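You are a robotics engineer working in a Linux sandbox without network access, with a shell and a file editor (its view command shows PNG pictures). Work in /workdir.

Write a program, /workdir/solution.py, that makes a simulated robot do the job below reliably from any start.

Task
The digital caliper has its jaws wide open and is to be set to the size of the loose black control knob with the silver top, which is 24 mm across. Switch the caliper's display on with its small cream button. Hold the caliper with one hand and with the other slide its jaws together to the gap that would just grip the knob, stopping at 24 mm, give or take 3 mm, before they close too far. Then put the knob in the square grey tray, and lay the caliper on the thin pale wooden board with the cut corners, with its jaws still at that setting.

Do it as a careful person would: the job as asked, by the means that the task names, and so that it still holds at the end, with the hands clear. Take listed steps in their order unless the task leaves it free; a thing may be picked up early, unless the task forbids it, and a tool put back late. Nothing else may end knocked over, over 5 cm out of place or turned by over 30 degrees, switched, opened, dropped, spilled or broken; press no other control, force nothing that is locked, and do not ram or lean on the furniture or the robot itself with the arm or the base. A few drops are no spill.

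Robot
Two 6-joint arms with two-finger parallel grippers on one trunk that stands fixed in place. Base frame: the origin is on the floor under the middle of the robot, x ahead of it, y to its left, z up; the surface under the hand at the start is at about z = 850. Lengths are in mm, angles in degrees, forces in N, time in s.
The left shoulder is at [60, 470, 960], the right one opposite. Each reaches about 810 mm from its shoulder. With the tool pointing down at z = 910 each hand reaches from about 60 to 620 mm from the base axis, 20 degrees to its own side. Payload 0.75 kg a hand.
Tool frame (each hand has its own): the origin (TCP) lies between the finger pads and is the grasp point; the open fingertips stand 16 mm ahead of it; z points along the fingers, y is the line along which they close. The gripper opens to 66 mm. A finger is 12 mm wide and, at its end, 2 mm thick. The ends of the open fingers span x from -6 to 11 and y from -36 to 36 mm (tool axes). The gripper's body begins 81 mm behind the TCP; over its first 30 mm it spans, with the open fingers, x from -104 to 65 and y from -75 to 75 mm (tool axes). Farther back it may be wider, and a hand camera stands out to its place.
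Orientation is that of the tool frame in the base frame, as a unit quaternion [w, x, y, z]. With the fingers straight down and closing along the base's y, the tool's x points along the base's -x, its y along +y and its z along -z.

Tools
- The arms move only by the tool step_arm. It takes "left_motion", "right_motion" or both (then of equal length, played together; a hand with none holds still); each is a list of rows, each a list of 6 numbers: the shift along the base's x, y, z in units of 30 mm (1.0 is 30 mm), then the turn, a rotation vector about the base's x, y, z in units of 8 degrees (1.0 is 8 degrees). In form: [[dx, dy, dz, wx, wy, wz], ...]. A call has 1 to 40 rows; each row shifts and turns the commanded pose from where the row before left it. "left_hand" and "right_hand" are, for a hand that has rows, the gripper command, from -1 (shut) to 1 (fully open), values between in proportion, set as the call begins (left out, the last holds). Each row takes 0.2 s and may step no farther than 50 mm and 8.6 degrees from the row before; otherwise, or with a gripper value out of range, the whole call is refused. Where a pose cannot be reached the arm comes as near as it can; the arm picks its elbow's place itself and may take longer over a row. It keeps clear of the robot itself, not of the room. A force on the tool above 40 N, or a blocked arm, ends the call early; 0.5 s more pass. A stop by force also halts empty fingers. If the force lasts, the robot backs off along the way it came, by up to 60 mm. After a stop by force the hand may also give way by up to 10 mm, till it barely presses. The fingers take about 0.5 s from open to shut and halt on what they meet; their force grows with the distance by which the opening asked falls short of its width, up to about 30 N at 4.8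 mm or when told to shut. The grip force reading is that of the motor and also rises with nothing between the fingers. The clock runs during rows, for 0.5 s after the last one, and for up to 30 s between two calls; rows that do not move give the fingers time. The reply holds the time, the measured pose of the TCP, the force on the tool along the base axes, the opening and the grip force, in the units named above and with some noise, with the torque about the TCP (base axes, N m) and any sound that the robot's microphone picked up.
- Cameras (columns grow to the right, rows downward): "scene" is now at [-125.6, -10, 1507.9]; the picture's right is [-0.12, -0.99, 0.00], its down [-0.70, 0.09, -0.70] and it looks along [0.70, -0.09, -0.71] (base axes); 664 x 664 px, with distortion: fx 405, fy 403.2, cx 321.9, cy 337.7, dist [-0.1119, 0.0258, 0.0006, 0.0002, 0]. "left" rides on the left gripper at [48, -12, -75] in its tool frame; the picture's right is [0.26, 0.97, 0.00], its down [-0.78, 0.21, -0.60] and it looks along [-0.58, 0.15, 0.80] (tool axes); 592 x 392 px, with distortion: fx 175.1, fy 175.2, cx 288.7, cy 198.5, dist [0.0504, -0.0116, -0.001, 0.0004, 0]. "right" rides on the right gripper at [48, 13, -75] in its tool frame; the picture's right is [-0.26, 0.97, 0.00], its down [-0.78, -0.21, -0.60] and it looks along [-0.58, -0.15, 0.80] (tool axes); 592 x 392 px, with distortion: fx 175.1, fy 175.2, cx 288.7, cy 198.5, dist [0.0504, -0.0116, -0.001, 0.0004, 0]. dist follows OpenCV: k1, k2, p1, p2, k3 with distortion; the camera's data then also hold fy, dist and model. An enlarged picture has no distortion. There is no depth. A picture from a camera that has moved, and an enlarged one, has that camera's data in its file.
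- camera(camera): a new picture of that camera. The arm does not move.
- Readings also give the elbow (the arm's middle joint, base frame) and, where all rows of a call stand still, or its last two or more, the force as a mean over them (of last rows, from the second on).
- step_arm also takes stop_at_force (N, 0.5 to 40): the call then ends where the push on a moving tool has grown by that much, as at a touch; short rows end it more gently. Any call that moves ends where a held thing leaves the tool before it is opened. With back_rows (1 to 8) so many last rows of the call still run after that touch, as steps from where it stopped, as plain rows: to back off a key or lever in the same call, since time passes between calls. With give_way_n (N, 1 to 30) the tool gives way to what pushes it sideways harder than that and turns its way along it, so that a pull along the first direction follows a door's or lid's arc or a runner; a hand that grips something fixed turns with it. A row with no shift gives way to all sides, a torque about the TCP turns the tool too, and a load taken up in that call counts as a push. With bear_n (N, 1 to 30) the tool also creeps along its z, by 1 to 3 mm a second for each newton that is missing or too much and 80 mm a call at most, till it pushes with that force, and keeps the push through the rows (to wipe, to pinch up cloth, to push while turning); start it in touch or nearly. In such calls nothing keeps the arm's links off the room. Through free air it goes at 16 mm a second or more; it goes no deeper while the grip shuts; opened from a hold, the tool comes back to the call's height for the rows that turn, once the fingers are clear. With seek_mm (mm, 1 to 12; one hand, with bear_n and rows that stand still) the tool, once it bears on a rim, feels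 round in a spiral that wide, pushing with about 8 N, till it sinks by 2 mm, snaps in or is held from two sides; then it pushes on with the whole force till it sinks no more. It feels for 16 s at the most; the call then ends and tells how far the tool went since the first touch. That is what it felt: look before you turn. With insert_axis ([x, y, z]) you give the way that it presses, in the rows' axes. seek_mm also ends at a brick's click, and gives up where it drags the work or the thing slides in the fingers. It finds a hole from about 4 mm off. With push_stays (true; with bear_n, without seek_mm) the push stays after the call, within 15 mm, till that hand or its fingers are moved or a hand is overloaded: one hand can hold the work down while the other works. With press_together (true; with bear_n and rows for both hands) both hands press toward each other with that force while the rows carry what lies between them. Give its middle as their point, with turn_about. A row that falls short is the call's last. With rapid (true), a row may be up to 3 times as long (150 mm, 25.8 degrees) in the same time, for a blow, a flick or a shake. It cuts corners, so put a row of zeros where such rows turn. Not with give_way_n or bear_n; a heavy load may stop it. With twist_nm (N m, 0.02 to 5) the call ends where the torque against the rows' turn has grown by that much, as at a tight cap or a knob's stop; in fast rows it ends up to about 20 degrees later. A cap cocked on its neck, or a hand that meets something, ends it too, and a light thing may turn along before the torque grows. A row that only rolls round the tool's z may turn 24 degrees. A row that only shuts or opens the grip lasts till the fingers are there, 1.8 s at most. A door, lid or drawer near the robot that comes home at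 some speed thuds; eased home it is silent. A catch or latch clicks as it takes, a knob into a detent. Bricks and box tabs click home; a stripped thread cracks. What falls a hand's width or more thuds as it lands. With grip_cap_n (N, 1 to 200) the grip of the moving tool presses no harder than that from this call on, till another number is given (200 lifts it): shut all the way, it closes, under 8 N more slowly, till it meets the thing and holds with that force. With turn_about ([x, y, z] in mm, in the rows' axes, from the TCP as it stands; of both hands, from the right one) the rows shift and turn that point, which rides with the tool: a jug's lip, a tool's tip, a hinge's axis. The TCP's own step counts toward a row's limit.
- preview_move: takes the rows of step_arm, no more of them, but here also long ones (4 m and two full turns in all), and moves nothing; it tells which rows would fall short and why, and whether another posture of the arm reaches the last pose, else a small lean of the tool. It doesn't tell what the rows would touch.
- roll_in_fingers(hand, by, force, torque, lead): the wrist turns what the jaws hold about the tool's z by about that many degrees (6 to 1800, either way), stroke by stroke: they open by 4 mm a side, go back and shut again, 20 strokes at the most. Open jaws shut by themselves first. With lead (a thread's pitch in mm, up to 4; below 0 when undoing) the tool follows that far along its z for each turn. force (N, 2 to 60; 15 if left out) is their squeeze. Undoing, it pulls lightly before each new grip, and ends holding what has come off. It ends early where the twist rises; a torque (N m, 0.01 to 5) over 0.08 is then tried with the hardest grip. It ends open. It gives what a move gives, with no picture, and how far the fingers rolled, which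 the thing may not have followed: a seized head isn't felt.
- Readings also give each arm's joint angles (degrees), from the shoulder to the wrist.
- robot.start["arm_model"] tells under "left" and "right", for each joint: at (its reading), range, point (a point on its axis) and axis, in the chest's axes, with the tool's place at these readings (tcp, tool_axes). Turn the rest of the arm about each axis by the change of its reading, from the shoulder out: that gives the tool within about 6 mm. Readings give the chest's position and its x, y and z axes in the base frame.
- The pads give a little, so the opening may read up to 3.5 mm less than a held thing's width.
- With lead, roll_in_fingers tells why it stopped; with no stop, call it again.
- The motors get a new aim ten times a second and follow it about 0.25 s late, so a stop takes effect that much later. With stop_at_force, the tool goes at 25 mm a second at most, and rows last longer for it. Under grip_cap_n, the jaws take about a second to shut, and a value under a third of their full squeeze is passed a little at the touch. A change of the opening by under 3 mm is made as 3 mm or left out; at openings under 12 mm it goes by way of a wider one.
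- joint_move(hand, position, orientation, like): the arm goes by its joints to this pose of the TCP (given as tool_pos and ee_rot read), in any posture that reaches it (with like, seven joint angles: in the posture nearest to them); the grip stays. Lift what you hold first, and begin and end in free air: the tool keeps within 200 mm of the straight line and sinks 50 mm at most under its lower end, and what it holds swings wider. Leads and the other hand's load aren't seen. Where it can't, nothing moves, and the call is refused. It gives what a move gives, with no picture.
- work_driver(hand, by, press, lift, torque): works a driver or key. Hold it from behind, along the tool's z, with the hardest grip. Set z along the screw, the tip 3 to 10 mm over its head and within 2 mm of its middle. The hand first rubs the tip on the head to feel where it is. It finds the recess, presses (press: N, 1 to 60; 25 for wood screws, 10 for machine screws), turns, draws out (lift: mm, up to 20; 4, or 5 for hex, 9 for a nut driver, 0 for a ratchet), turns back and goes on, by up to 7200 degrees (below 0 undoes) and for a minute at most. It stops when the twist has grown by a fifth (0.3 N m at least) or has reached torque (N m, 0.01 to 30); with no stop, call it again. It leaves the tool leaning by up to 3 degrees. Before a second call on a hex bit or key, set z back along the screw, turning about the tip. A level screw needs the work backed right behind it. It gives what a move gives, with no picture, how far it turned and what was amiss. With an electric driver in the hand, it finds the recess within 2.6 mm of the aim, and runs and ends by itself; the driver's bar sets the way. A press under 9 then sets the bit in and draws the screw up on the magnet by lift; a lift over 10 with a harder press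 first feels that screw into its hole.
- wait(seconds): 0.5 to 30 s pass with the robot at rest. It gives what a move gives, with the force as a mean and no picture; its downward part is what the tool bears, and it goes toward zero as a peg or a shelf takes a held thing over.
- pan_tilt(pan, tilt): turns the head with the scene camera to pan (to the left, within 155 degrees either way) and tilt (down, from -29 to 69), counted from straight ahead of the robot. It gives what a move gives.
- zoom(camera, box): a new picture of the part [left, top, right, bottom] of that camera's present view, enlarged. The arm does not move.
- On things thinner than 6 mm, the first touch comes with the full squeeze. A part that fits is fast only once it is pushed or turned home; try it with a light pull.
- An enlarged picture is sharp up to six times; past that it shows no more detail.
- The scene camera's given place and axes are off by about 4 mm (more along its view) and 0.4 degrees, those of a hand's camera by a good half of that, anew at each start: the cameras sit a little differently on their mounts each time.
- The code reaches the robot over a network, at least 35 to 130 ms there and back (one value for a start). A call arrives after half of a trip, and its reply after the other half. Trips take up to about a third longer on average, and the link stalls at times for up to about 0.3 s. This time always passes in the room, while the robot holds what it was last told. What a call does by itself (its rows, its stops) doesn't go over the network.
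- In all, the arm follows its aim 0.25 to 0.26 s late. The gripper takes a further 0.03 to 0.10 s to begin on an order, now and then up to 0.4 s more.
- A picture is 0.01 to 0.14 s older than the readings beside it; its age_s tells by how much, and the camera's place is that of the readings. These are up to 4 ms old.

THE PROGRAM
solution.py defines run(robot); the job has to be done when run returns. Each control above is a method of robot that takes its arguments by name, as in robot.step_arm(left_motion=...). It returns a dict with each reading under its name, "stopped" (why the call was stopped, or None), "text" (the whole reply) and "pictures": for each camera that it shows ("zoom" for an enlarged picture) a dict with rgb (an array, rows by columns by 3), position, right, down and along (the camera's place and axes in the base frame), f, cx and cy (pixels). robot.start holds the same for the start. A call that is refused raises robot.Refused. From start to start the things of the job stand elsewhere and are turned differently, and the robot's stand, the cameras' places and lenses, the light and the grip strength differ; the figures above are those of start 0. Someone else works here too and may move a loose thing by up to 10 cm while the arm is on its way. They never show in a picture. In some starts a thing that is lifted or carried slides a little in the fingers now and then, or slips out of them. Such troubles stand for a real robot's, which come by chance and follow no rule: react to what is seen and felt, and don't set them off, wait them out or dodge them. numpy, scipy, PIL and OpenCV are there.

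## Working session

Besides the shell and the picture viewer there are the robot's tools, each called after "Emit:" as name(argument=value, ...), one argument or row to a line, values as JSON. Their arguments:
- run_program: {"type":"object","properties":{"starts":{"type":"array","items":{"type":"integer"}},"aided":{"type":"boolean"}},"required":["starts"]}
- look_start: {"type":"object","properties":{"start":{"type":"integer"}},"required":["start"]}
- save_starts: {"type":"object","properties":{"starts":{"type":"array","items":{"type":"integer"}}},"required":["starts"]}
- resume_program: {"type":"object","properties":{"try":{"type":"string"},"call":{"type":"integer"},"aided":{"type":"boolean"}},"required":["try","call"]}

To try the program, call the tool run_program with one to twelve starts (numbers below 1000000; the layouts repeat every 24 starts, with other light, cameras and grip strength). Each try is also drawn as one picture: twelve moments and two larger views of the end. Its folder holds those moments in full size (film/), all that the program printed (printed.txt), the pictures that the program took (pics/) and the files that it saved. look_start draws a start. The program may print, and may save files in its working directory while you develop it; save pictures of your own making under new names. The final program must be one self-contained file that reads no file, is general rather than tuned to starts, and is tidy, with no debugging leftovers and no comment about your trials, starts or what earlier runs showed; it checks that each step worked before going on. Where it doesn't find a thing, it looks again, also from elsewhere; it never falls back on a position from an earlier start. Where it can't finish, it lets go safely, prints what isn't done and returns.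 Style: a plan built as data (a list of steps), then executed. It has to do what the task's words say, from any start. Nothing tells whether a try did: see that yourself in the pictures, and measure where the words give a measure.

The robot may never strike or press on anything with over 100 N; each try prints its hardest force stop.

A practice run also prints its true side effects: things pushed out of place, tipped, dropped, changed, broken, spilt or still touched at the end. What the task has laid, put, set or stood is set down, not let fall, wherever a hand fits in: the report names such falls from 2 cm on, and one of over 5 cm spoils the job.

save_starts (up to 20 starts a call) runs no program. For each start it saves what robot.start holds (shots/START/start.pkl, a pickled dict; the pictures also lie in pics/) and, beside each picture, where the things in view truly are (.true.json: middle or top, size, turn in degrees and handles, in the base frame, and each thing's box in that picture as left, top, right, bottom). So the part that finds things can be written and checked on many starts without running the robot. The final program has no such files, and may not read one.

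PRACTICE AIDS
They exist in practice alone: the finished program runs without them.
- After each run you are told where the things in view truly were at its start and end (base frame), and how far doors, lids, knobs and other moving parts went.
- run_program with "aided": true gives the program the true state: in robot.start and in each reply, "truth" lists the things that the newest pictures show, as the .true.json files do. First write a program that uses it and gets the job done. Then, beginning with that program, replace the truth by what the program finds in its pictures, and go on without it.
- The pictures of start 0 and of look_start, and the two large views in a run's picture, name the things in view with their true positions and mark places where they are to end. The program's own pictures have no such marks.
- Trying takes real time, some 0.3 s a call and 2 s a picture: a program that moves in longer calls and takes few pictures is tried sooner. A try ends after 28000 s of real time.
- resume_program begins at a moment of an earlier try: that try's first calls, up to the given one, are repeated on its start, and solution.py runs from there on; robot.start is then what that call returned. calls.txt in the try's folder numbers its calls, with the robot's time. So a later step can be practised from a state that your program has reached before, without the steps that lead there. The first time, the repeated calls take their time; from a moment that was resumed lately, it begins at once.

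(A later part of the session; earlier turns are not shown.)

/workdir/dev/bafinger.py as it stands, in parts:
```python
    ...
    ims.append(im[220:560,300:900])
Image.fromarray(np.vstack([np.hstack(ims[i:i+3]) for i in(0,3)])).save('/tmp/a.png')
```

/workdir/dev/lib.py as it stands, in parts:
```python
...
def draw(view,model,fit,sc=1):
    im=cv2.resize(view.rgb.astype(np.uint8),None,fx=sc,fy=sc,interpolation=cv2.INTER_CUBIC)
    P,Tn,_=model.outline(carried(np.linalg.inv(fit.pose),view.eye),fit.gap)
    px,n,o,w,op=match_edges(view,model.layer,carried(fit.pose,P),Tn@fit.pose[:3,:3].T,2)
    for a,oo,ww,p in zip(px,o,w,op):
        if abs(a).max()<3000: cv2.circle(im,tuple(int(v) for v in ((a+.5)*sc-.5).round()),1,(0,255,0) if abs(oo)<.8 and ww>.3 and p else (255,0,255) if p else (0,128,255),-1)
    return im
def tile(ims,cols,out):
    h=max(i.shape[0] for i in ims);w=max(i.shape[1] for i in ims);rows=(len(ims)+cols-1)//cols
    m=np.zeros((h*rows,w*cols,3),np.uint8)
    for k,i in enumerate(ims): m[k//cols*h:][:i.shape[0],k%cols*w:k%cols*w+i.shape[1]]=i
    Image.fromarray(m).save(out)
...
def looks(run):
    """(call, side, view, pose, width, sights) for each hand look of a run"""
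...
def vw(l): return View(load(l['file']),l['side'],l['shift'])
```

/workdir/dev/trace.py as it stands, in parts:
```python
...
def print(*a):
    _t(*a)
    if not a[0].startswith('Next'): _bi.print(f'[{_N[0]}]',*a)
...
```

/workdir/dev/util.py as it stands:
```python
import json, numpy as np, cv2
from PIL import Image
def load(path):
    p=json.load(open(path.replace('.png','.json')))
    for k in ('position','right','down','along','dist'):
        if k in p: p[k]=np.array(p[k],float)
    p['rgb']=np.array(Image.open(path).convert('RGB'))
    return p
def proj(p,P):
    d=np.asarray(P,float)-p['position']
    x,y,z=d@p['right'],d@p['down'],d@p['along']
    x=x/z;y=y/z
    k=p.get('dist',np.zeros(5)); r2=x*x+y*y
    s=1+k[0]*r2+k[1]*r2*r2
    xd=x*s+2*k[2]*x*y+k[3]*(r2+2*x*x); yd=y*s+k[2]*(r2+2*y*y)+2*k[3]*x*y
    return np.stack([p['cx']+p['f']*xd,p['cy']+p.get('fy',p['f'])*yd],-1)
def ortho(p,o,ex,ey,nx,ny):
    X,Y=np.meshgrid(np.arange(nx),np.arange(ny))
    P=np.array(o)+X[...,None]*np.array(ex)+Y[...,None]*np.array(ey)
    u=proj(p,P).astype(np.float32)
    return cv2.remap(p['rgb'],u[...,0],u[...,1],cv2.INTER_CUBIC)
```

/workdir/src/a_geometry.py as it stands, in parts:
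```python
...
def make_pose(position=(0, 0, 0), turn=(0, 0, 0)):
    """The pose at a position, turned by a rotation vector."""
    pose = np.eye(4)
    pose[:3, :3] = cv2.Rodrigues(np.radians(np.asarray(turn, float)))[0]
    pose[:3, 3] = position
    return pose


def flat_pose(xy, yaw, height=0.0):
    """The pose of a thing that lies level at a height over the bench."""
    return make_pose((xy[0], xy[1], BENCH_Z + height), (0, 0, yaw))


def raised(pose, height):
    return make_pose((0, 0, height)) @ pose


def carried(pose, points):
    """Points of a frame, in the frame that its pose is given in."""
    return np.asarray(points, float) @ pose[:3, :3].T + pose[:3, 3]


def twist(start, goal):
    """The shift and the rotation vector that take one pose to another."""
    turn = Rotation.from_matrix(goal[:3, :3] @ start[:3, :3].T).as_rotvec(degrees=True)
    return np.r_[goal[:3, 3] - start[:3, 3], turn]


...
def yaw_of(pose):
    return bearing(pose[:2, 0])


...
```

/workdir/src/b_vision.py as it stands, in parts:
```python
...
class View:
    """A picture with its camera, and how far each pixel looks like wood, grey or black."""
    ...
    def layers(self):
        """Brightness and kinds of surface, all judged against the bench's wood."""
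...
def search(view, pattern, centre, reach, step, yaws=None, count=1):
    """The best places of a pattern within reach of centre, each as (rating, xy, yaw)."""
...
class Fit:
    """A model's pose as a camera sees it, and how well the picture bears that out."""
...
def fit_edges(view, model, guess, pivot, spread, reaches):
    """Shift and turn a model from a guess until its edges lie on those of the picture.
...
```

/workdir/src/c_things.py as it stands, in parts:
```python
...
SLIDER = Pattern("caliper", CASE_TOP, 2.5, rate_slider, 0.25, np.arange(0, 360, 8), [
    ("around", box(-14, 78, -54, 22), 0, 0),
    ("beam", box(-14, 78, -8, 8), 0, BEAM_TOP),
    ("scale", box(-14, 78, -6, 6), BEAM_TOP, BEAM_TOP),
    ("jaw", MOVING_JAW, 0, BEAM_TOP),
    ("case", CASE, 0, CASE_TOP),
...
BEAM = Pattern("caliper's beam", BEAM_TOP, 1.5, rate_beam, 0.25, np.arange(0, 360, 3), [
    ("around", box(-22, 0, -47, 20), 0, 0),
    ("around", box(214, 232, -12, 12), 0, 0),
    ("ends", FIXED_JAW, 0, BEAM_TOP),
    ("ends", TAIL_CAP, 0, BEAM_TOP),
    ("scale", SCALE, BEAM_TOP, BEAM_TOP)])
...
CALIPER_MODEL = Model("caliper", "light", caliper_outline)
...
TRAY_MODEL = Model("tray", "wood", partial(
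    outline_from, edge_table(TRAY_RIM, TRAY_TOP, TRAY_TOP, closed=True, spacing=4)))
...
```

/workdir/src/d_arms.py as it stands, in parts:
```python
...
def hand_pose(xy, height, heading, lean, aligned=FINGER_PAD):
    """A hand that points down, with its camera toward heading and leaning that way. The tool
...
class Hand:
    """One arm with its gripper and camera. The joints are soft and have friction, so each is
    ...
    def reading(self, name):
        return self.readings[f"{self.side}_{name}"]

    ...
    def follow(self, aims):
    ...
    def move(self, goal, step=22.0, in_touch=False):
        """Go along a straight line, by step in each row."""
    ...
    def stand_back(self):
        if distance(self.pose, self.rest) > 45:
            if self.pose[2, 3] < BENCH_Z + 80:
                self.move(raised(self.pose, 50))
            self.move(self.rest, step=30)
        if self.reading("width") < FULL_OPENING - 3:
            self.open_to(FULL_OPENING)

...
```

```bash
cd /workdir; cat > /tmp/v1.py <<'E'
exec(open('/workdir/dev/lib.py').read())
ims=[]
for l in looks('runs/010_start6'):
    for s in l['sights']:
        if s[0]=='tray' and len(ims)<2:
            v=vw(l); g=Fit(s[1])
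            f=fit_edges(v,TRAY_MODEL,g,(0,0,25),(6,3,.5),(10,7,5,3,2)); print(l['file'],f.matched,f.support)
            ims.append(draw(v,TRAY_MODEL,f,1)); ims.append(np.repeat((v.layers['wood']*255).astype(np.uint8)[...,None],3,2)); break
    if len(ims)>=2: break
for l in looks('runs/010_start6'):
    if l['call'] in (102,104):
        s=l['sights'][0]; v=vw(l); print(l['file'])
        ims.append(draw(v,CALIPER_MODEL,Fit(s[3],s[4]),2)[150:150+392,280:280+592])
        g=Fit(s[1],s[2])
        for x,y in product((-7,0,7),(-7,0,7)):
            f=fit_edges(v,CALIPER_MODEL,replace(g,pose=make_pose((x,y,0))@g.pose),s[5],(6,3,4),(10,7,5,3,2)); print(x,y,round(g.gap,1),round(f.gap,1),f.matched)
tile(ims,2,'/tmp/a.png')
E
python3 /tmp/v1.py; ls runs/010_start3/pics | sed -n '30,50p'
```

```text
runs/010_start6/pics/164_left.png 5 0.1111111111111111
runs/010_start6/pics/126_left.png
-7 -7 25.5 27.8 81
-7 0 25.5 25.4 199
-7 7 25.5 29.8 69
0 -7 25.5 23.6 188
0 0 25.5 25.4 196
0 7 25.5 27.9 201
7 -7 25.5 24.9 106
7 0 25.5 25.4 194
7 7 25.5 23.9 94
runs/010_start6/pics/128_left.png
-7 -7 24.8 26.6 173
-7 0 24.8 25.3 194
-7 7 24.8 27.0 191
0 -7 24.8 22.1 217
0 0 24.8 22.1 210
0 7 24.8 24.0 155
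7 -7 24.8 20.4 199
7 0 24.8 22.1 214
7 7 24.8 24.8 86
064_left.png
066_left.json
066_left.png
068_left.json
068_left.png
070_left.json
070_left.png
085_scene.json
085_scene.png
086_zoom.json
086_zoom.png
087_zoom.json
087_zoom.png
088_zoom.json
088_zoom.png
092_left.json
092_left.png
095_left.json
095_left.png
104_left.json
104_left.png
```

View /tmp/a.png

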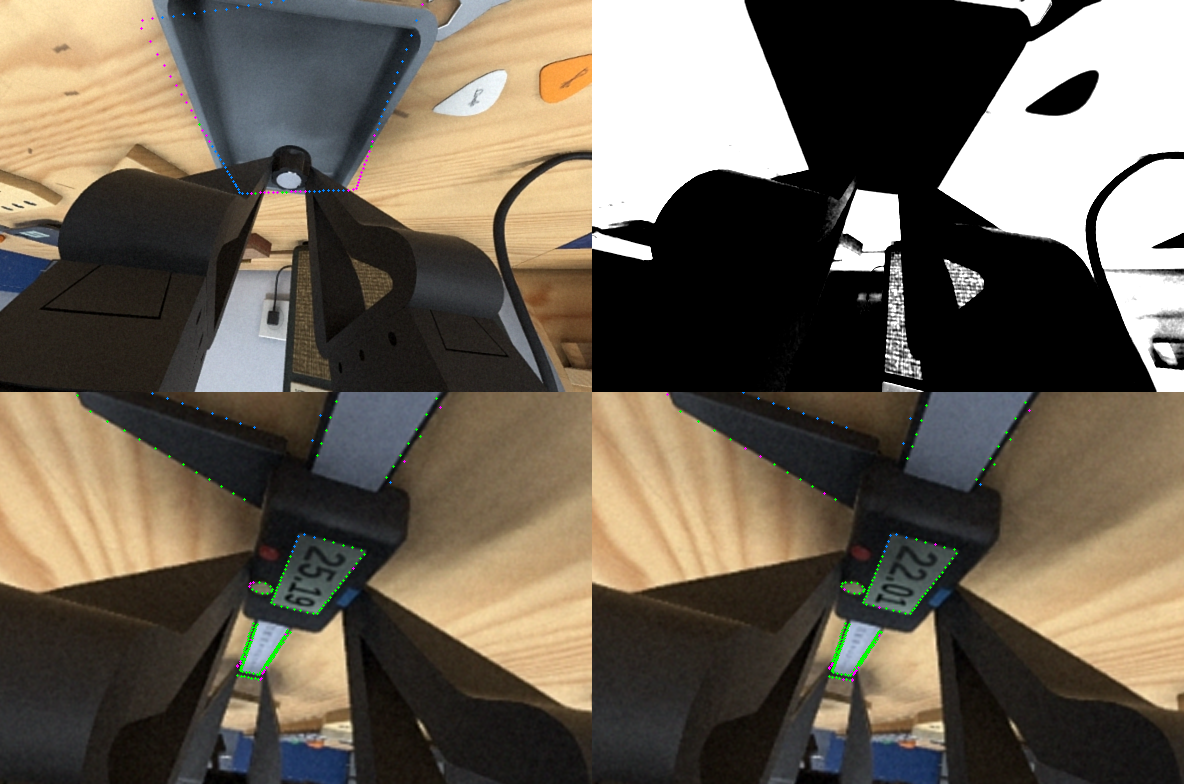

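```bash
cd /workdir; ls runs/010_start3/pics | grep -v json | tr '\n' ' '; cat runs/010_start3/calls.txt | sed -n '125,133p' | cut -c1-150; cat dev/t_scene.py dev/t_gap.py dev/util.py
```

```text
000_left.png 000_right.png 000_scene.png 005_scene.png 006_zoom.png 010_right.png 014_right.png 032_scene.png 033_zoom.png 037_right.png 041_right.png 043_right.png 055_left.png 059_left.png 064_left.png 066_left.png 068_left.png 070_left.png 085_scene.png 086_zoom.png 087_zoom.png 088_zoom.png 092_left.png 095_left.png 104_left.png 113_scene.png 114_zoom.png 115_zoom.png 116_zoom.png 117_zoom.png 122_right.png 125_right.png 127_right.png 156_scene.png 157_zoom.png 158_zoom.png 159_zoom.png 160_zoom.png 164_right.png 167_right.png 169_right.png 195_scene.png 196_zoom.png 197_zoom.png 198_zoom.png 199_zoom.png 203_right.png 206_right.png 208_right.png 235_scene.png 236_zoom.png 237_zoom.png 238_zoom.png 239_zoom.png 125 221.3 s step_arm
126 228.5 s step_arm
127 229.5 s step_arm
128 229.6 s camera
129 232.6 s zoom
130 234.5 s zoom
131 238.8 s zoom
132 240.2 s zoom
133 245.8 s step_arm
exec(open('dev/lib.py').read())
ims=[]
for s in range(12):
    T=truth(s); c=T['digital caliper']
    v=View(load(f'runs/006_start{s}/pics/004_zoom.png'),'scene')
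    t0=time.time()
    r,xy,yaw=search(v,SLIDER,np.array(T['caliper slider']['centre'][:2])+(7,-9),50,1.5)[0]
    t1=time.time()
    u=flat_pose(xy,yaw)[:2,0]
    r2,o,yaw2=search(v,BEAM,xy-60*u,70,1.5,yaws=yaw+np.arange(-7,8,1.5))[0]
    t2=time.time()
    P=flat_pose(o,yaw2);gap=(xy-o)@P[:2,0]
    f=fit_edges(v,caliper_model,Fit(P,gap),(100,0,5),(4,2,3),(8,5,3,2))
    t3=time.time()
    print(s,round(r,2),round(r2,2),'gap',round(gap,1),round(f.gap,2),f.matched,round(f.support,2),'err',(carried(P,CALIPER_MIDDLE)-c['centre']).round(1),(carried(f.pose,CALIPER_MIDDLE)-c['centre']).round(1),'yaw',round(yaw2-c['yaw_deg'] if 'yaw_deg' in c else 0,1),twist(P,f.pose)[3:].round(1),np.round([t1-t0,t2-t1,t3-t2],2))
print(c)
exec(open('dev/lib.py').read())
L=looks('runs/009_start0')
base=[l for l in L if l['call']==48][0]['sights'][0]
P,g=base[3],base[4]
ims=[]
for l in L:
    if l['call'] in (52,54,56,58,62):
        v=vw(l)
        gg={52:72.3,54:45,56:30,58:24,62:24}[l['call']]
        for d in (0,3):
            t=time.time()
            f=sight(v,caliper_model,Fit(P,gg+d),(gg+30,0,5),0,gap_doubt=4)
            print(l['call'],gg+d,round(f.gap,2),f.matched,round(f.support,2),twist(P,f.pose).round(1))
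        ims.append(draw(v,caliper_model,f,2)[:500,250:950])
tile(ims[1:],2,'pics/m.png')
import json, numpy as np, cv2
from PIL import Image
def load(path):
    p=json.load(open(path.replace('.png','.json')))
    for k in ('position','right','down','along','dist'):
        if k in p: p[k]=np.array(p[k],float)
    p['rgb']=np.array(Image.open(path).convert('RGB'))
    return p
def proj(p,P):
    d=np.asarray(P,float)-p['position']
    x,y,z=d@p['right'],d@p['down'],d@p['along']
    x=x/z;y=y/z
    k=p.get('dist',np.zeros(5)); r2=x*x+y*y
    s=1+k[0]*r2+k[1]*r2*r2
    xd=x*s+2*k[2]*x*y+k[3]*(r2+2*x*x); yd=y*s+k[2]*(r2+2*y*y)+2*k[3]*x*y
    return np.stack([p['cx']+p['f']*xd,p['cy']+p.get('fy',p['f'])*yd],-1)
def ortho(p,o,ex,ey,nx,ny):
    X,Y=np.meshgrid(np.arange(nx),np.arange(ny))
    P=np.array(o)+X[...,None]*np.array(ex)+Y[...,None]*np.array(ey)
    u=proj(p,P).astype(np.float32)
    return cv2.remap(p['rgb'],u[...,0],u[...,1],cv2.INTER_CUBIC)
```

```bash
cd /workdir; cat > /tmp/v2.py <<'E'
exec(open('/workdir/dev/lib.py').read())
ims=[]
for f in ('157','236'):
    v=View(load(f'runs/010_start3/pics/{f}_zoom.png'),'scene')
    r,xy,yaw=search(v,SLIDER,np.array((257.,-202)),25,1.5)[0]
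    for y in range(-72,-44,4): print(y,round(search(v,SLIDER,np.array((257.,-202)),25,1.5,yaws=[y])[0][0],2),end='; ')
    slider=flat_pose(xy,yaw)
    for r,xy,yaw in search(v, BEAM, carried(slider, (-60, 0, 0))[:2], 80, BEAM.grain, yaws=yaw_of(slider) + np.arange(-7, 8, 1.5)):
        pose=flat_pose(xy,yaw); g=Fit(pose, carried(np.linalg.inv(pose), slider[:3, 3])[0]); print(r,xy,yaw,g.gap)
        ims.append(draw(v,CALIPER_MODEL,g,1))
tile(ims,2,'/tmp/a.png')
E
python3 /tmp/v2.py
```

```text
-72 0.12; -68 0.22; -64 0.34; -60 0.43; -56 0.29; -52 0.13; -48 0.05; 0.2340516895055771 [ 259.19773119 -205.07235722] -60.5 -3.7562582262111164
-72 0.12; -68 0.22; -64 0.35; -60 0.42; -56 0.27; -52 0.12; -48 0.05; 0.26468896865844727 [ 253.19773119 -178.07235722] -63.5 24.448827180148214
```

View /tmp/a.png

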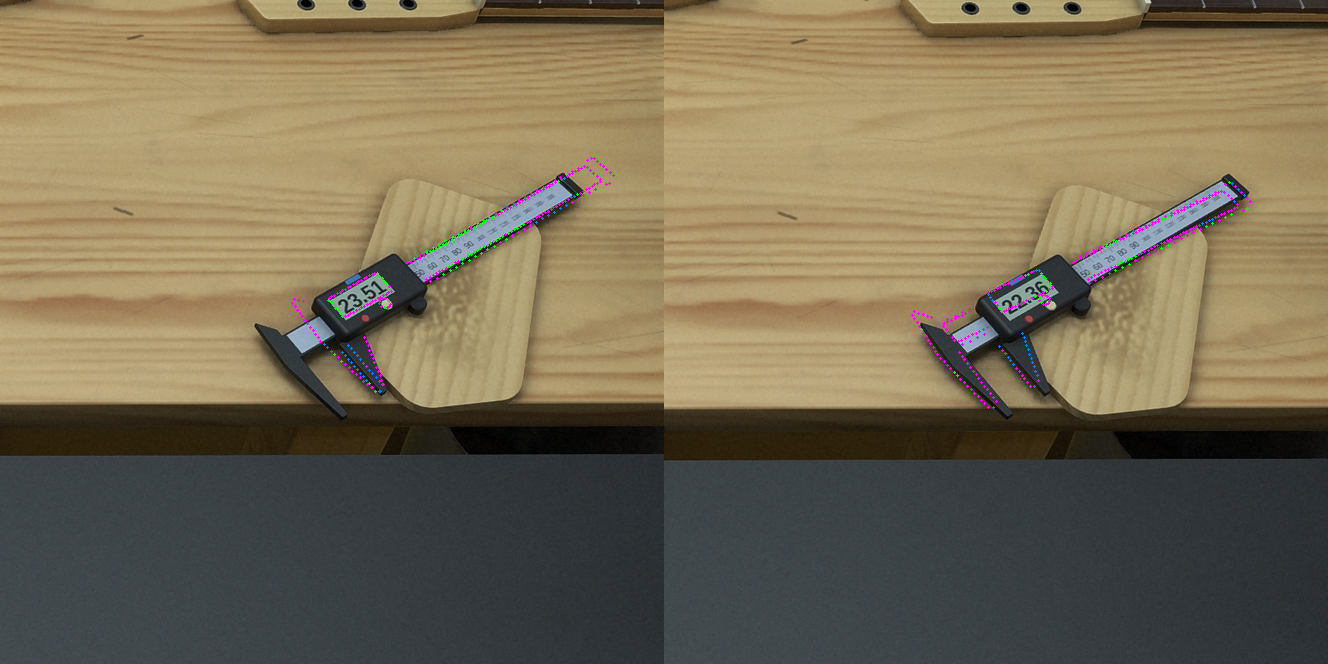

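```bash
cd /workdir; cat > /tmp/v1.py <<'E'
exec(open('/workdir/dev/lib.py').read())
ims=[]
for l in looks('runs/010_start6'):
    if l['call'] in (98,102):
        s=l['sights'][0]; v=vw(l); print(l['file'])
        ims.append(draw(v,CALIPER_MODEL,Fit(s[3],s[4]),2)[0:560,180:900])
        if l['call']==102:
            f=fit_edges(v,CALIPER_MODEL,Fit(s[1],s[2]),s[5],(6,3,4),(10,7,5,3,2))
            ims.append(draw(v,CALIPER_MODEL,f,2)[0:560,180:900])
    if l['call']==108:
        s=l['sights'][0]; v=vw(l)
        ims.append(draw(v,CALIPER_MODEL,Fit(s[3],s[4]),2)[0:560,180:900])
tile(ims,2,'/tmp/a.png')
E
python3 /tmp/v1.py
```

```text
runs/010_start6/pics/121_left.png
runs/010_start6/pics/126_left.png
```

View /tmp/a.png

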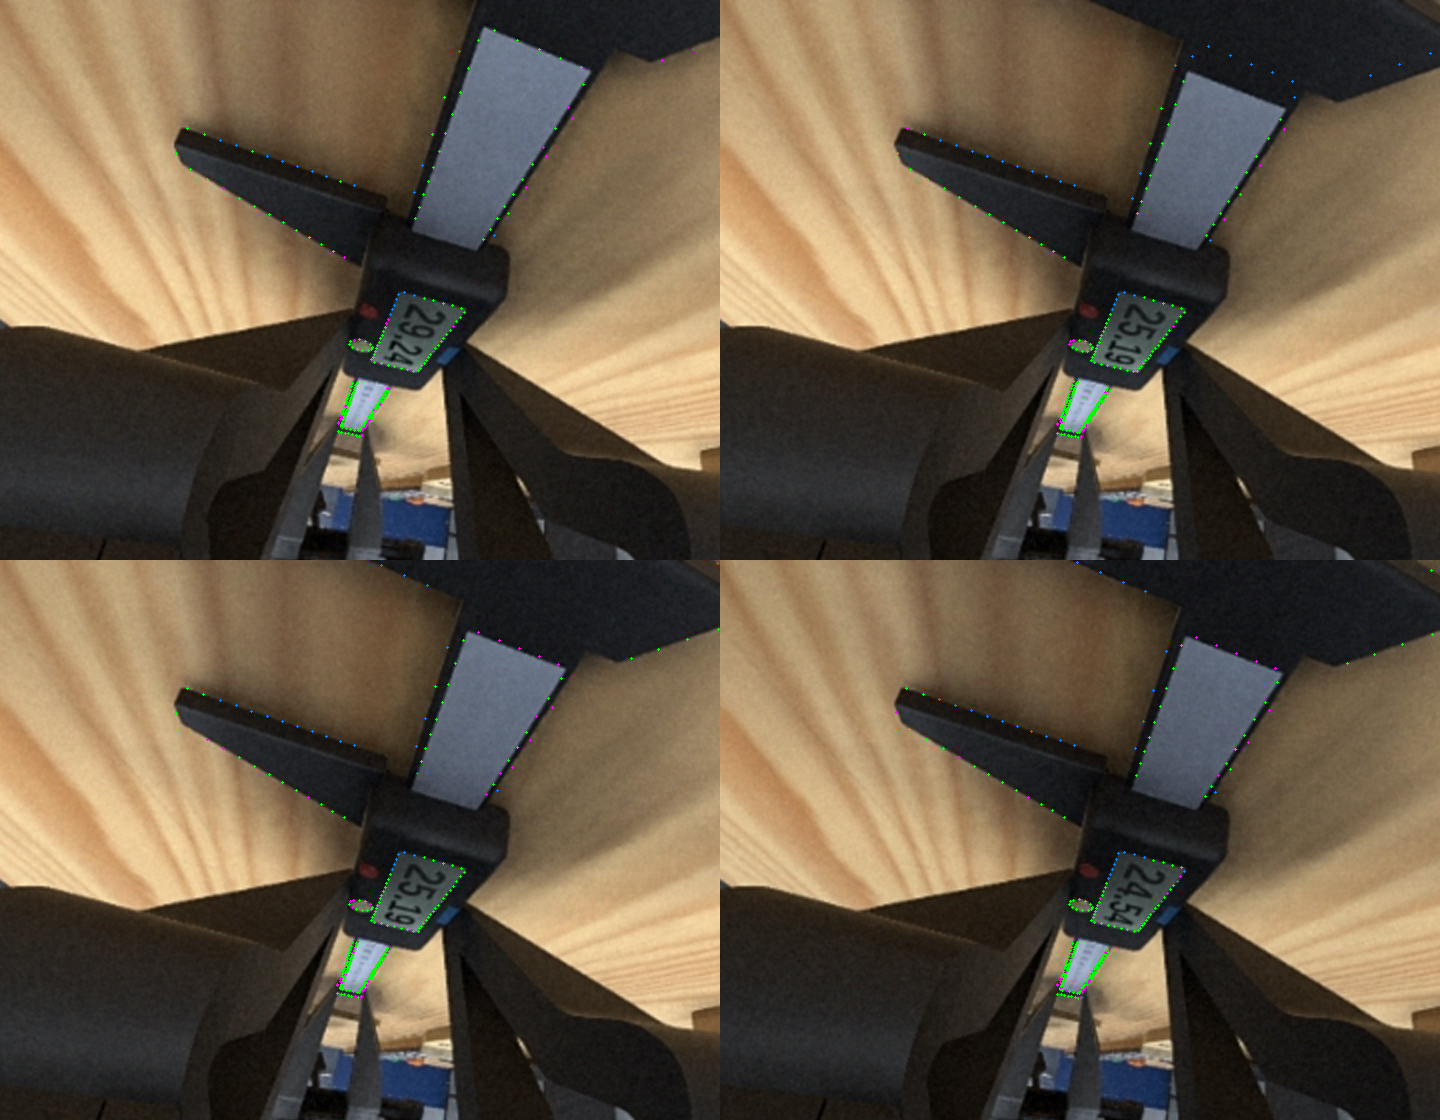

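```bash
cd /workdir; cat > /tmp/p1.py <<'E'
exec(open('/workdir/dev/lib.py').read())
np.set_printoptions(suppress=True,linewidth=200,precision=2)
R={j:[] for j in range(6)}
for run in sorted(glob.glob('runs/010_start*')):
    L=[e for e in pickle.load(open(run+'/log.pkl','rb')) if e[0]=='lead']
    for side in('left','right'):
        E=[e for e in L if e[2]==side]
        sh=np.array([60,470 if side=='left' else -470])
        for a,b in zip(E,E[1:]):
            if np.abs(a[3]-b[3]).max()>12: continue
            r=np.linalg.norm(b[9][:2,3]-sh)
            for j in range(6):
                if a[5][j]*b[5][j]<0 and min(abs(a[5][j]),abs(b[5][j]))>0.15:
                    R[j].append((int(run.split('start')[1]),side=='left',r,(b[4][j]-a[4][j])*np.sign(b[5][j])/2,abs(a[5][j]),abs(b[5][j])))
for j in range(6):
    A=np.array(R[j]); print('joint',j,len(A))
    for lo,hi in((200,350),(350,450),(450,520),(520,580),(580,700)):
        m=(A[:,2]>=lo)&(A[:,2]<hi)
        if m.sum(): print('  r',lo,hi,m.sum(),np.percentile(A[m,3],[10,25,50,75,90]))
    print('   by start/side',[(s,sd,round(float(np.median(A[(A[:,0]==s)&(A[:,1]==sd),3])),2)) for s in (1,2,3,6,8,14) for sd in (0,1) if ((A[:,0]==s)&(A[:,1]==sd)).sum()>2])
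    sm=np.minimum(A[:,4],A[:,5])
    print('   by size',[(lo,int(((sm>=lo)&(sm<hi)).sum()),round(float(np.median(A[(sm>=lo)&(sm<hi),3])),2)) for lo,hi in((0.15,.3),(.3,.6),(.6,1.5),(1.5,20)) if ((sm>=lo)&(sm<hi)).sum()])
E
python3 /tmp/p1.py
```

```text
joint 0 122
  r 200 350 2 [0.09 0.1  0.12 0.13 0.14]
  r 350 450 4 [0.   0.06 0.1  0.16 0.24]
  r 450 520 52 [0.05 0.07 0.1  0.15 0.19]
  r 520 580 51 [0.07 0.1  0.12 0.17 0.19]
  r 580 700 13 [0.04 0.06 0.12 0.18 0.19]
   by start/side [(1, 1, 0.09), (2, 0, 0.16), (2, 1, 0.07), (3, 0, 0.11), (3, 1, 0.15), (6, 1, 0.11), (8, 1, 0.11), (14, 0, 0.07), (14, 1, 0.16)]
   by size [(0.15, 31, 0.11), (0.3, 41, 0.15), (0.6, 36, 0.11), (1.5, 14, 0.08)]
joint 1 105
  r 200 350 12 [0.78 0.83 0.9  0.96 0.97]
  r 350 450 5 [1.05 1.06 1.11 1.12 1.15]
  r 450 520 42 [1.01 1.08 1.19 1.25 1.32]
  r 520 580 36 [1.08 1.15 1.24 1.33 1.39]
  r 580 700 10 [0.94 1.13 1.19 1.33 1.46]
   by start/side [(1, 0, 0.97), (1, 1, 1.32), (2, 0, 1.25), (2, 1, 1.26), (3, 0, 0.86), (3, 1, 1.17), (6, 1, 1.22), (8, 1, 1.07), (14, 0, 1.14), (14, 1, 1.04)]
   by size [(0.15, 9, 1.18), (0.3, 11, 1.06), (0.6, 35, 1.2), (1.5, 50, 1.16)]
joint 2 208
  r 200 350 9 [0.26 0.31 0.32 0.37 0.39]
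  r 350 450 12 [0.21 0.32 0.43 0.46 0.51]
  r 450 520 83 [0.2  0.26 0.39 0.55 0.67]
  r 520 580 77 [0.15 0.21 0.34 0.51 0.62]
  r 580 700 27 [-0.02  0.11  0.32  0.42  0.52]
   by start/side [(1, 0, 0.42), (1, 1, 0.29), (2, 0, 0.37), (2, 1, 0.32), (3, 0, 0.26), (3, 1, 0.3), (6, 1, 0.42), (8, 1, 0.31), (14, 0, 0.33), (14, 1, 0.4)]
   by size [(0.15, 6, 0.4), (0.3, 30, 0.33), (0.6, 44, 0.32), (1.5, 128, 0.38)]
joint 3 160
  r 200 350 9 [0.11 0.13 0.15 0.18 0.21]
  r 350 450 5 [-0.05 -0.02  0.1   0.12  0.17]
  r 450 520 56 [-0.12 -0.04  0.05  0.18  0.26]
  r 520 580 70 [-0.06  0.    0.08  0.17  0.24]
  r 580 700 20 [0.02 0.07 0.15 0.22 0.32]
   by start/side [(1, 0, 0.07), (1, 1, 0.08), (2, 0, 0.11), (2, 1, 0.04), (3, 0, 0.07), (3, 1, 0.13), (6, 1, 0.06), (8, 1, 0.11), (14, 0, 0.14)]
   by size [(0.15, 26, 0.04), (0.3, 46, 0.14), (0.6, 57, 0.09), (1.5, 31, 0.04)]
joint 4 190
  r 200 350 12 [0.13 0.14 0.27 0.3  0.33]
  r 350 450 7 [-0.07  0.03  0.25  0.27  0.3 ]
  r 450 520 76 [-0.08  0.07  0.22  0.35  0.44]
  r 520 580 70 [-0.06  0.02  0.12  0.3   0.48]
  r 580 700 25 [-0.09  0.03  0.16  0.27  0.47]
   by start/side [(1, 0, 0.27), (1, 1, 0.08), (2, 0, 0.21), (2, 1, 0.17), (3, 0, 0.14), (3, 1, 0.05), (6, 1, 0.21), (8, 1, 0.08), (14, 0, 0.1), (14, 1, 0.22)]
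   by size [(0.15, 13, 0.08), (0.3, 22, 0.06), (0.6, 41, 0.22), (1.5, 114, 0.2)]
joint 5 140
  r 200 350 8 [0.08 0.21 0.28 0.3  0.37]
  r 350 450 7 [-0.16 -0.02  0.18  0.22  0.28]
  r 450 520 56 [-0.1  -0.02  0.09  0.2   0.33]
  r 520 580 52 [-0.17 -0.04  0.1   0.27  0.32]
  r 580 700 17 [0.02 0.11 0.22 0.29 0.33]
   by start/side [(1, 0, 0.18), (1, 1, 0.22), (2, 0, 0.19), (2, 1, 0.01), (3, 0, 0.13), (6, 1, 0.08), (8, 1, 0.13), (14, 0, 0.06), (14, 1, 0.39)]
   by size [(0.15, 22, 0.17), (0.3, 30, 0.2), (0.6, 52, 0.09), (1.5, 36, 0.1)]
```

```bash
cd /workdir; cat dev/build.sh; cat > dev/exp_nudge.py <<'E'

def run(robot):
    readings = dict(robot.start)
    hands = [Hand(robot, readings, side) for side in ("left", "right")]
    for h in hands: h.stand_back()
    h=hands[1]
    for xy,hd,lean in (((370,-10),-99,20),((260,-235),-53,20)):
        goal=hand_pose(xy,50,hd,lean)
        h.move(raised(goal,60)); h.move(raised(goal,20),step=12); h.move(goal,step=8)
        for name,d,parts in (('down',(0,0,-1.5),1),('down slow',(0,0,-1.5),4)):
            out=[]
            for k in range(10):
                p=h.pose; a=h.aim
                h.follow([make_pose(np.array(d)*(i+1)/parts)@a for i in range(parts)])
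                out.append(np.round(twist(p,h.pose)[:3],1).tolist()+[round(h.reading('force')[2],1)])
            print(name,out)
        h.move(make_pose((0,15,10))@h.pose,step=3); h.move(make_pose((0,15,0))@h.pose,step=3)
        for name,d,parts in (('side',(0,1.5,0),1),('side slow',(0,1.5,0),4)):
            out=[]
            for k in range(8):
                p=h.pose; a=h.aim
                h.follow([make_pose(np.array(d)*(i+1)/parts)@a for i in range(parts)])
                out.append(np.round(twist(p,h.pose)[:3],1).tolist())
            print(name,out)
        h.move(raised(h.pose,60))
E
dev/build.sh dev/exp_nudge.py
```

```text
#!/bin/sh
cd /workdir; cat src/*.py $1 > solution.py; python3 -m py_compile solution.py; rm -rf __pycache__
```

Emit:
run_program(
  starts=[0],
  aided=true,
)

```text
start 0: the program crashed; ended at 7 s after 2 calls; force stops 0; side effects: none; picture: runs/011_start0/film.png
truly, at the start (base frame, mm): digital caliper middle [347.0, -24.0, 853.0], turned -90.0 degrees; caliper slider middle [359.0, -20.0, 857.0], slid to 70.0 (shut 0.0, open 149.0); spare control knob middle [450.0, 100.0, 857.0], turned -90.0 degrees; grey tray top [480.0, 200.0, 854.0], turned -90.0 degrees; maple cover blank middle [291.0, -307.0, 854.0], turned 19.0 degrees; grey tray middle [480.0, 200.0, 862.0], turned -90.0 degrees; soldering jig middle [540.0, 20.0, 864.0], turned -75.0 degrees; pot nut spanner middle [480.0, 325.0, 851.0], turned -88.0 degrees; white guitar pick middle [528.0, 295.0, 851.0], turned -86.0 degrees; orange guitar pick middle [528.0, 335.0, 851.0], turned -122.0 degrees; steel bridge plate middle [645.0, 10.0, 857.0], turned -98.0 degrees
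truly, at the end (base frame, mm): caliper power button middle [350.0, -22.0, 864.0], slid to -0.0 (shut 0.0, open 1.0); digital caliper middle [347.0, -24.0, 853.0], turned -90.0 degrees; caliper slider middle [359.0, -20.0, 857.0], slid to 70.0 (shut 0.0, open 149.0); spare control knob middle [450.0, 100.0, 857.0], turned -90.0 degrees; grey tray top [480.0, 200.0, 854.0], turned -90.0 degrees; maple cover blank middle [291.0, -307.0, 854.0], turned 19.0 degrees; spare guitar neck middle [505.0, -453.0, 863.0], turned -90.0 degrees; pot nut spanner middle [480.0, 325.0, 851.0], turned -88.0 degrees; brass wire brush middle [532.0, 519.0, 862.0], turned -98.0 degrees; orange guitar pick middle [528.0, 335.0, 851.0], turned -122.0 degrees; white guitar pick middle [528.0, 295.0, 851.0], turned -86.0 degrees; kitchen scale tare button middle [594.0, -425.0, 869.0], slid to -0.0 (shut 0.0, open 2.0); long fret stone middle [575.0, -535.0, 856.0], turned -86.0 degrees; grey tray middle [480.0, 200.0, 862.0], turned -90.0 degrees; yoghurt cup middle [584.0, 594.0, 877.0], turned -160.0 degrees; green screwdriver middle [568.0, -695.0, 858.0], turned -85.0 degrees
truly, parts that move: caliper slider slides from 0 (shut) to 149 (open) mm: 70 at the start, 70 to 70 on the way, 70 at the end; kitchen scale tare button slides from 0 (shut) to 2 (open) mm: -0 at the start, -0 to -0 on the way, -0 at the end; caliper power button slides from 0 (shut) to 1 (open) mm: -0 at the start, -0 to -0 on the way, -0 at the end
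Traceback (most recent call last):
  File "solution.py", line 1085, in run
    h.move(raised(goal,60)); h.move(raised(goal,20),step=12); h.move(goal,step=8)
    ~~~~~~^^^^^^^^^^^^^^^^^
  File "solution.py", line 629, in move
    raise Retry(f"the {self.side} hand cannot get there")
<run_path>.Retry: the right hand cannot get there
```

```bash
cd /workdir; sed -i 's/hand_pose(xy,50,hd,lean)/hand_pose(xy,BENCH_Z+60,hd,lean)/' dev/exp_nudge.py; dev/build.sh dev/exp_nudge.py
```

```text
(no output)
```

Emit:
run_program(
  starts=[0],
  aided=true,
)

```text
start 0: the program ran to its end; ended at 145 s after 86 calls; force stops 0; side effects: none; picture: runs/012_start0/film.png
truly, at the start (base frame, mm): digital caliper middle [347.0, -24.0, 853.0], turned -90.0 degrees; caliper slider middle [359.0, -20.0, 857.0], slid to 70.0 (shut 0.0, open 149.0); spare control knob middle [450.0, 100.0, 857.0], turned -90.0 degrees; grey tray top [480.0, 200.0, 854.0], turned -90.0 degrees; maple cover blank middle [291.0, -307.0, 854.0], turned 19.0 degrees; grey tray middle [480.0, 200.0, 862.0], turned -90.0 degrees; soldering jig middle [540.0, 20.0, 864.0], turned -75.0 degrees; pot nut spanner middle [480.0, 325.0, 851.0], turned -88.0 degrees; white guitar pick middle [528.0, 295.0, 851.0], turned -86.0 degrees; orange guitar pick middle [528.0, 335.0, 851.0], turned -122.0 degrees; steel bridge plate middle [645.0, 10.0, 857.0], turned -98.0 degrees
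truly, at the end (base frame, mm): digital caliper middle [347.0, -24.0, 853.0], turned -90.0 degrees; caliper slider middle [359.0, -20.0, 857.0], slid to 70.0 (shut 0.0, open 149.0); spare control knob middle [450.0, 100.0, 857.0], turned -90.0 degrees; grey tray top [480.0, 200.0, 854.0], turned -90.0 degrees; maple cover blank middle [291.0, -307.0, 854.0], turned 19.0 degrees; pot nut spanner middle [480.0, 325.0, 851.0], turned -88.0 degrees; brass wire brush middle [532.0, 519.0, 862.0], turned -98.0 degrees; orange guitar pick middle [528.0, 335.0, 851.0], turned -122.0 degrees; white guitar pick middle [528.0, 295.0, 851.0], turned -86.0 degrees; soldering jig middle [540.0, 20.0, 864.0], turned -75.0 degrees; grey tray middle [480.0, 200.0, 862.0], turned -90.0 degrees; yoghurt cup middle [584.0, 594.0, 877.0], turned -160.0 degrees; filter pointer knob middle [568.0, 674.0, 894.0], turned to 135.0 degrees (shut 0.0, open 150.0); spare guitar neck middle [505.0, -453.0, 863.0], turned -90.0 degrees; plastic template middle [309.0, 660.0, 731.0], turned -90.0 degrees; silver jack plug middle [708.0, 324.0, 1053.0], turned -90.0 degrees
truly, parts that move: caliper slider slides from 0 (shut) to 149 (open) mm: 70 at the start, 70 to 70 on the way, 70 at the end; kitchen scale tare button slides from 0 (shut) to 2 (open) mm: -0 at the start, -0 to -0 on the way, -0 at the end; filter pointer knob turns from 0 (shut) to 150 (open) degrees: 135 at the start, 135 to 135 on the way, 135 at the end
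down [[-0.5, -0.5, -3.0, 5.2], [0.0, 0.1, -0.9, 5.8], [0.2, 0.2, -1.8, 6.1], [-0.1, -0.2, -0.6, 5.3], [0.0, 0.1, -2.1, 5.1], [-0.4, -0.1, -1.5, 4.7], [0.4, 0.4, -0.6, 5.2], [-0.4, -0.4, -1.9, 5.8], [0.0, 0.0, -1.3, 6.7], [-0.3, -0.4, -1.9, 5.4]]
down slow [[0.0, 0.2, -1.1, 5.4], [0.2, 0.1, -2.0, 5.4], [0.3, 0.2, -2.0, 6.4], [-0.5, -0.1, -1.4, 4.9], [-0.4, -0.7, -2.6, 3.6], [0.1, 0.2, -0.4, 4.3], [0.3, 0.2, -1.8, 5.6], [0.1, 0.1, -0.9, 5.3], [0.0, 0.1, -1.7, 4.5], [-0.3, -0.6, -2.8, 4.8]]
side [[0.2, 1.5, 0.0], [-0.2, 1.8, 0.3], [0.2, 1.4, -0.4], [0.4, 1.4, -0.3], [-0.4, 1.6, -0.4], [-0.1, 1.4, -0.2], [0.4, 1.5, 0.5], [0.1, 1.7, 0.0]]
side slow [[-0.5, 0.9, 0.0], [0.4, 1.7, 0.5], [0.2, 1.4, -0.8], [-0.1, 1.3, 0.4], [0.0, 1.8, 0.2], [-0.1, 1.5, -0.2], [0.5, 1.8, 0.1], [-1.0, 1.6, -0.9]]
down [[0.7, 0.7, -1.4, 5.8], [0.0, 0.0, -0.5, 5.8], [0.7, 0.6, -1.6, 6.1], [-0.2, -0.1, -1.3, 6.7], [0.0, 0.1, -3.0, 6.9], [-0.1, 0.0, -0.4, 6.2], [0.7, 0.4, -2.5, 5.4], [-0.6, -0.4, -0.9, 5.9], [0.7, 0.5, -1.7, 6.5], [-0.4, -0.3, -1.1, 5.7]]
down slow [[-0.2, 0.0, -0.8, 5.7], [0.0, -0.3, -2.3, 6.5], [-0.3, 0.1, -1.3, 6.0], [0.1, -0.2, -1.5, 5.4], [0.0, 0.2, -1.4, 6.2], [0.2, 0.2, -1.3, 5.7], [-0.3, -0.3, -1.5, 5.9], [-0.1, 0.0, -2.8, 5.6], [0.0, -0.1, -1.6, 5.8], [0.2, 0.3, -1.4, 7.1]]
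side [[-0.1, 1.5, -0.7], [0.5, 1.9, 0.7], [0.3, 1.7, 0.5], [-0.5, 0.6, -0.4], [-0.2, 1.9, -0.6], [0.3, 1.7, 0.5], [0.0, 1.4, -0.7], [0.1, 0.8, 0.2]]
side slow [[0.4, 2.6, 0.8], [-0.4, 1.9, 0.4], [-0.7, 1.0, -1.1], [0.9, 2.1, 0.6], [0.3, 0.8, 0.1], [-0.9, 1.6, -0.5], [0.4, 1.7, 0.0], [0.2, 1.8, -0.1]]
```

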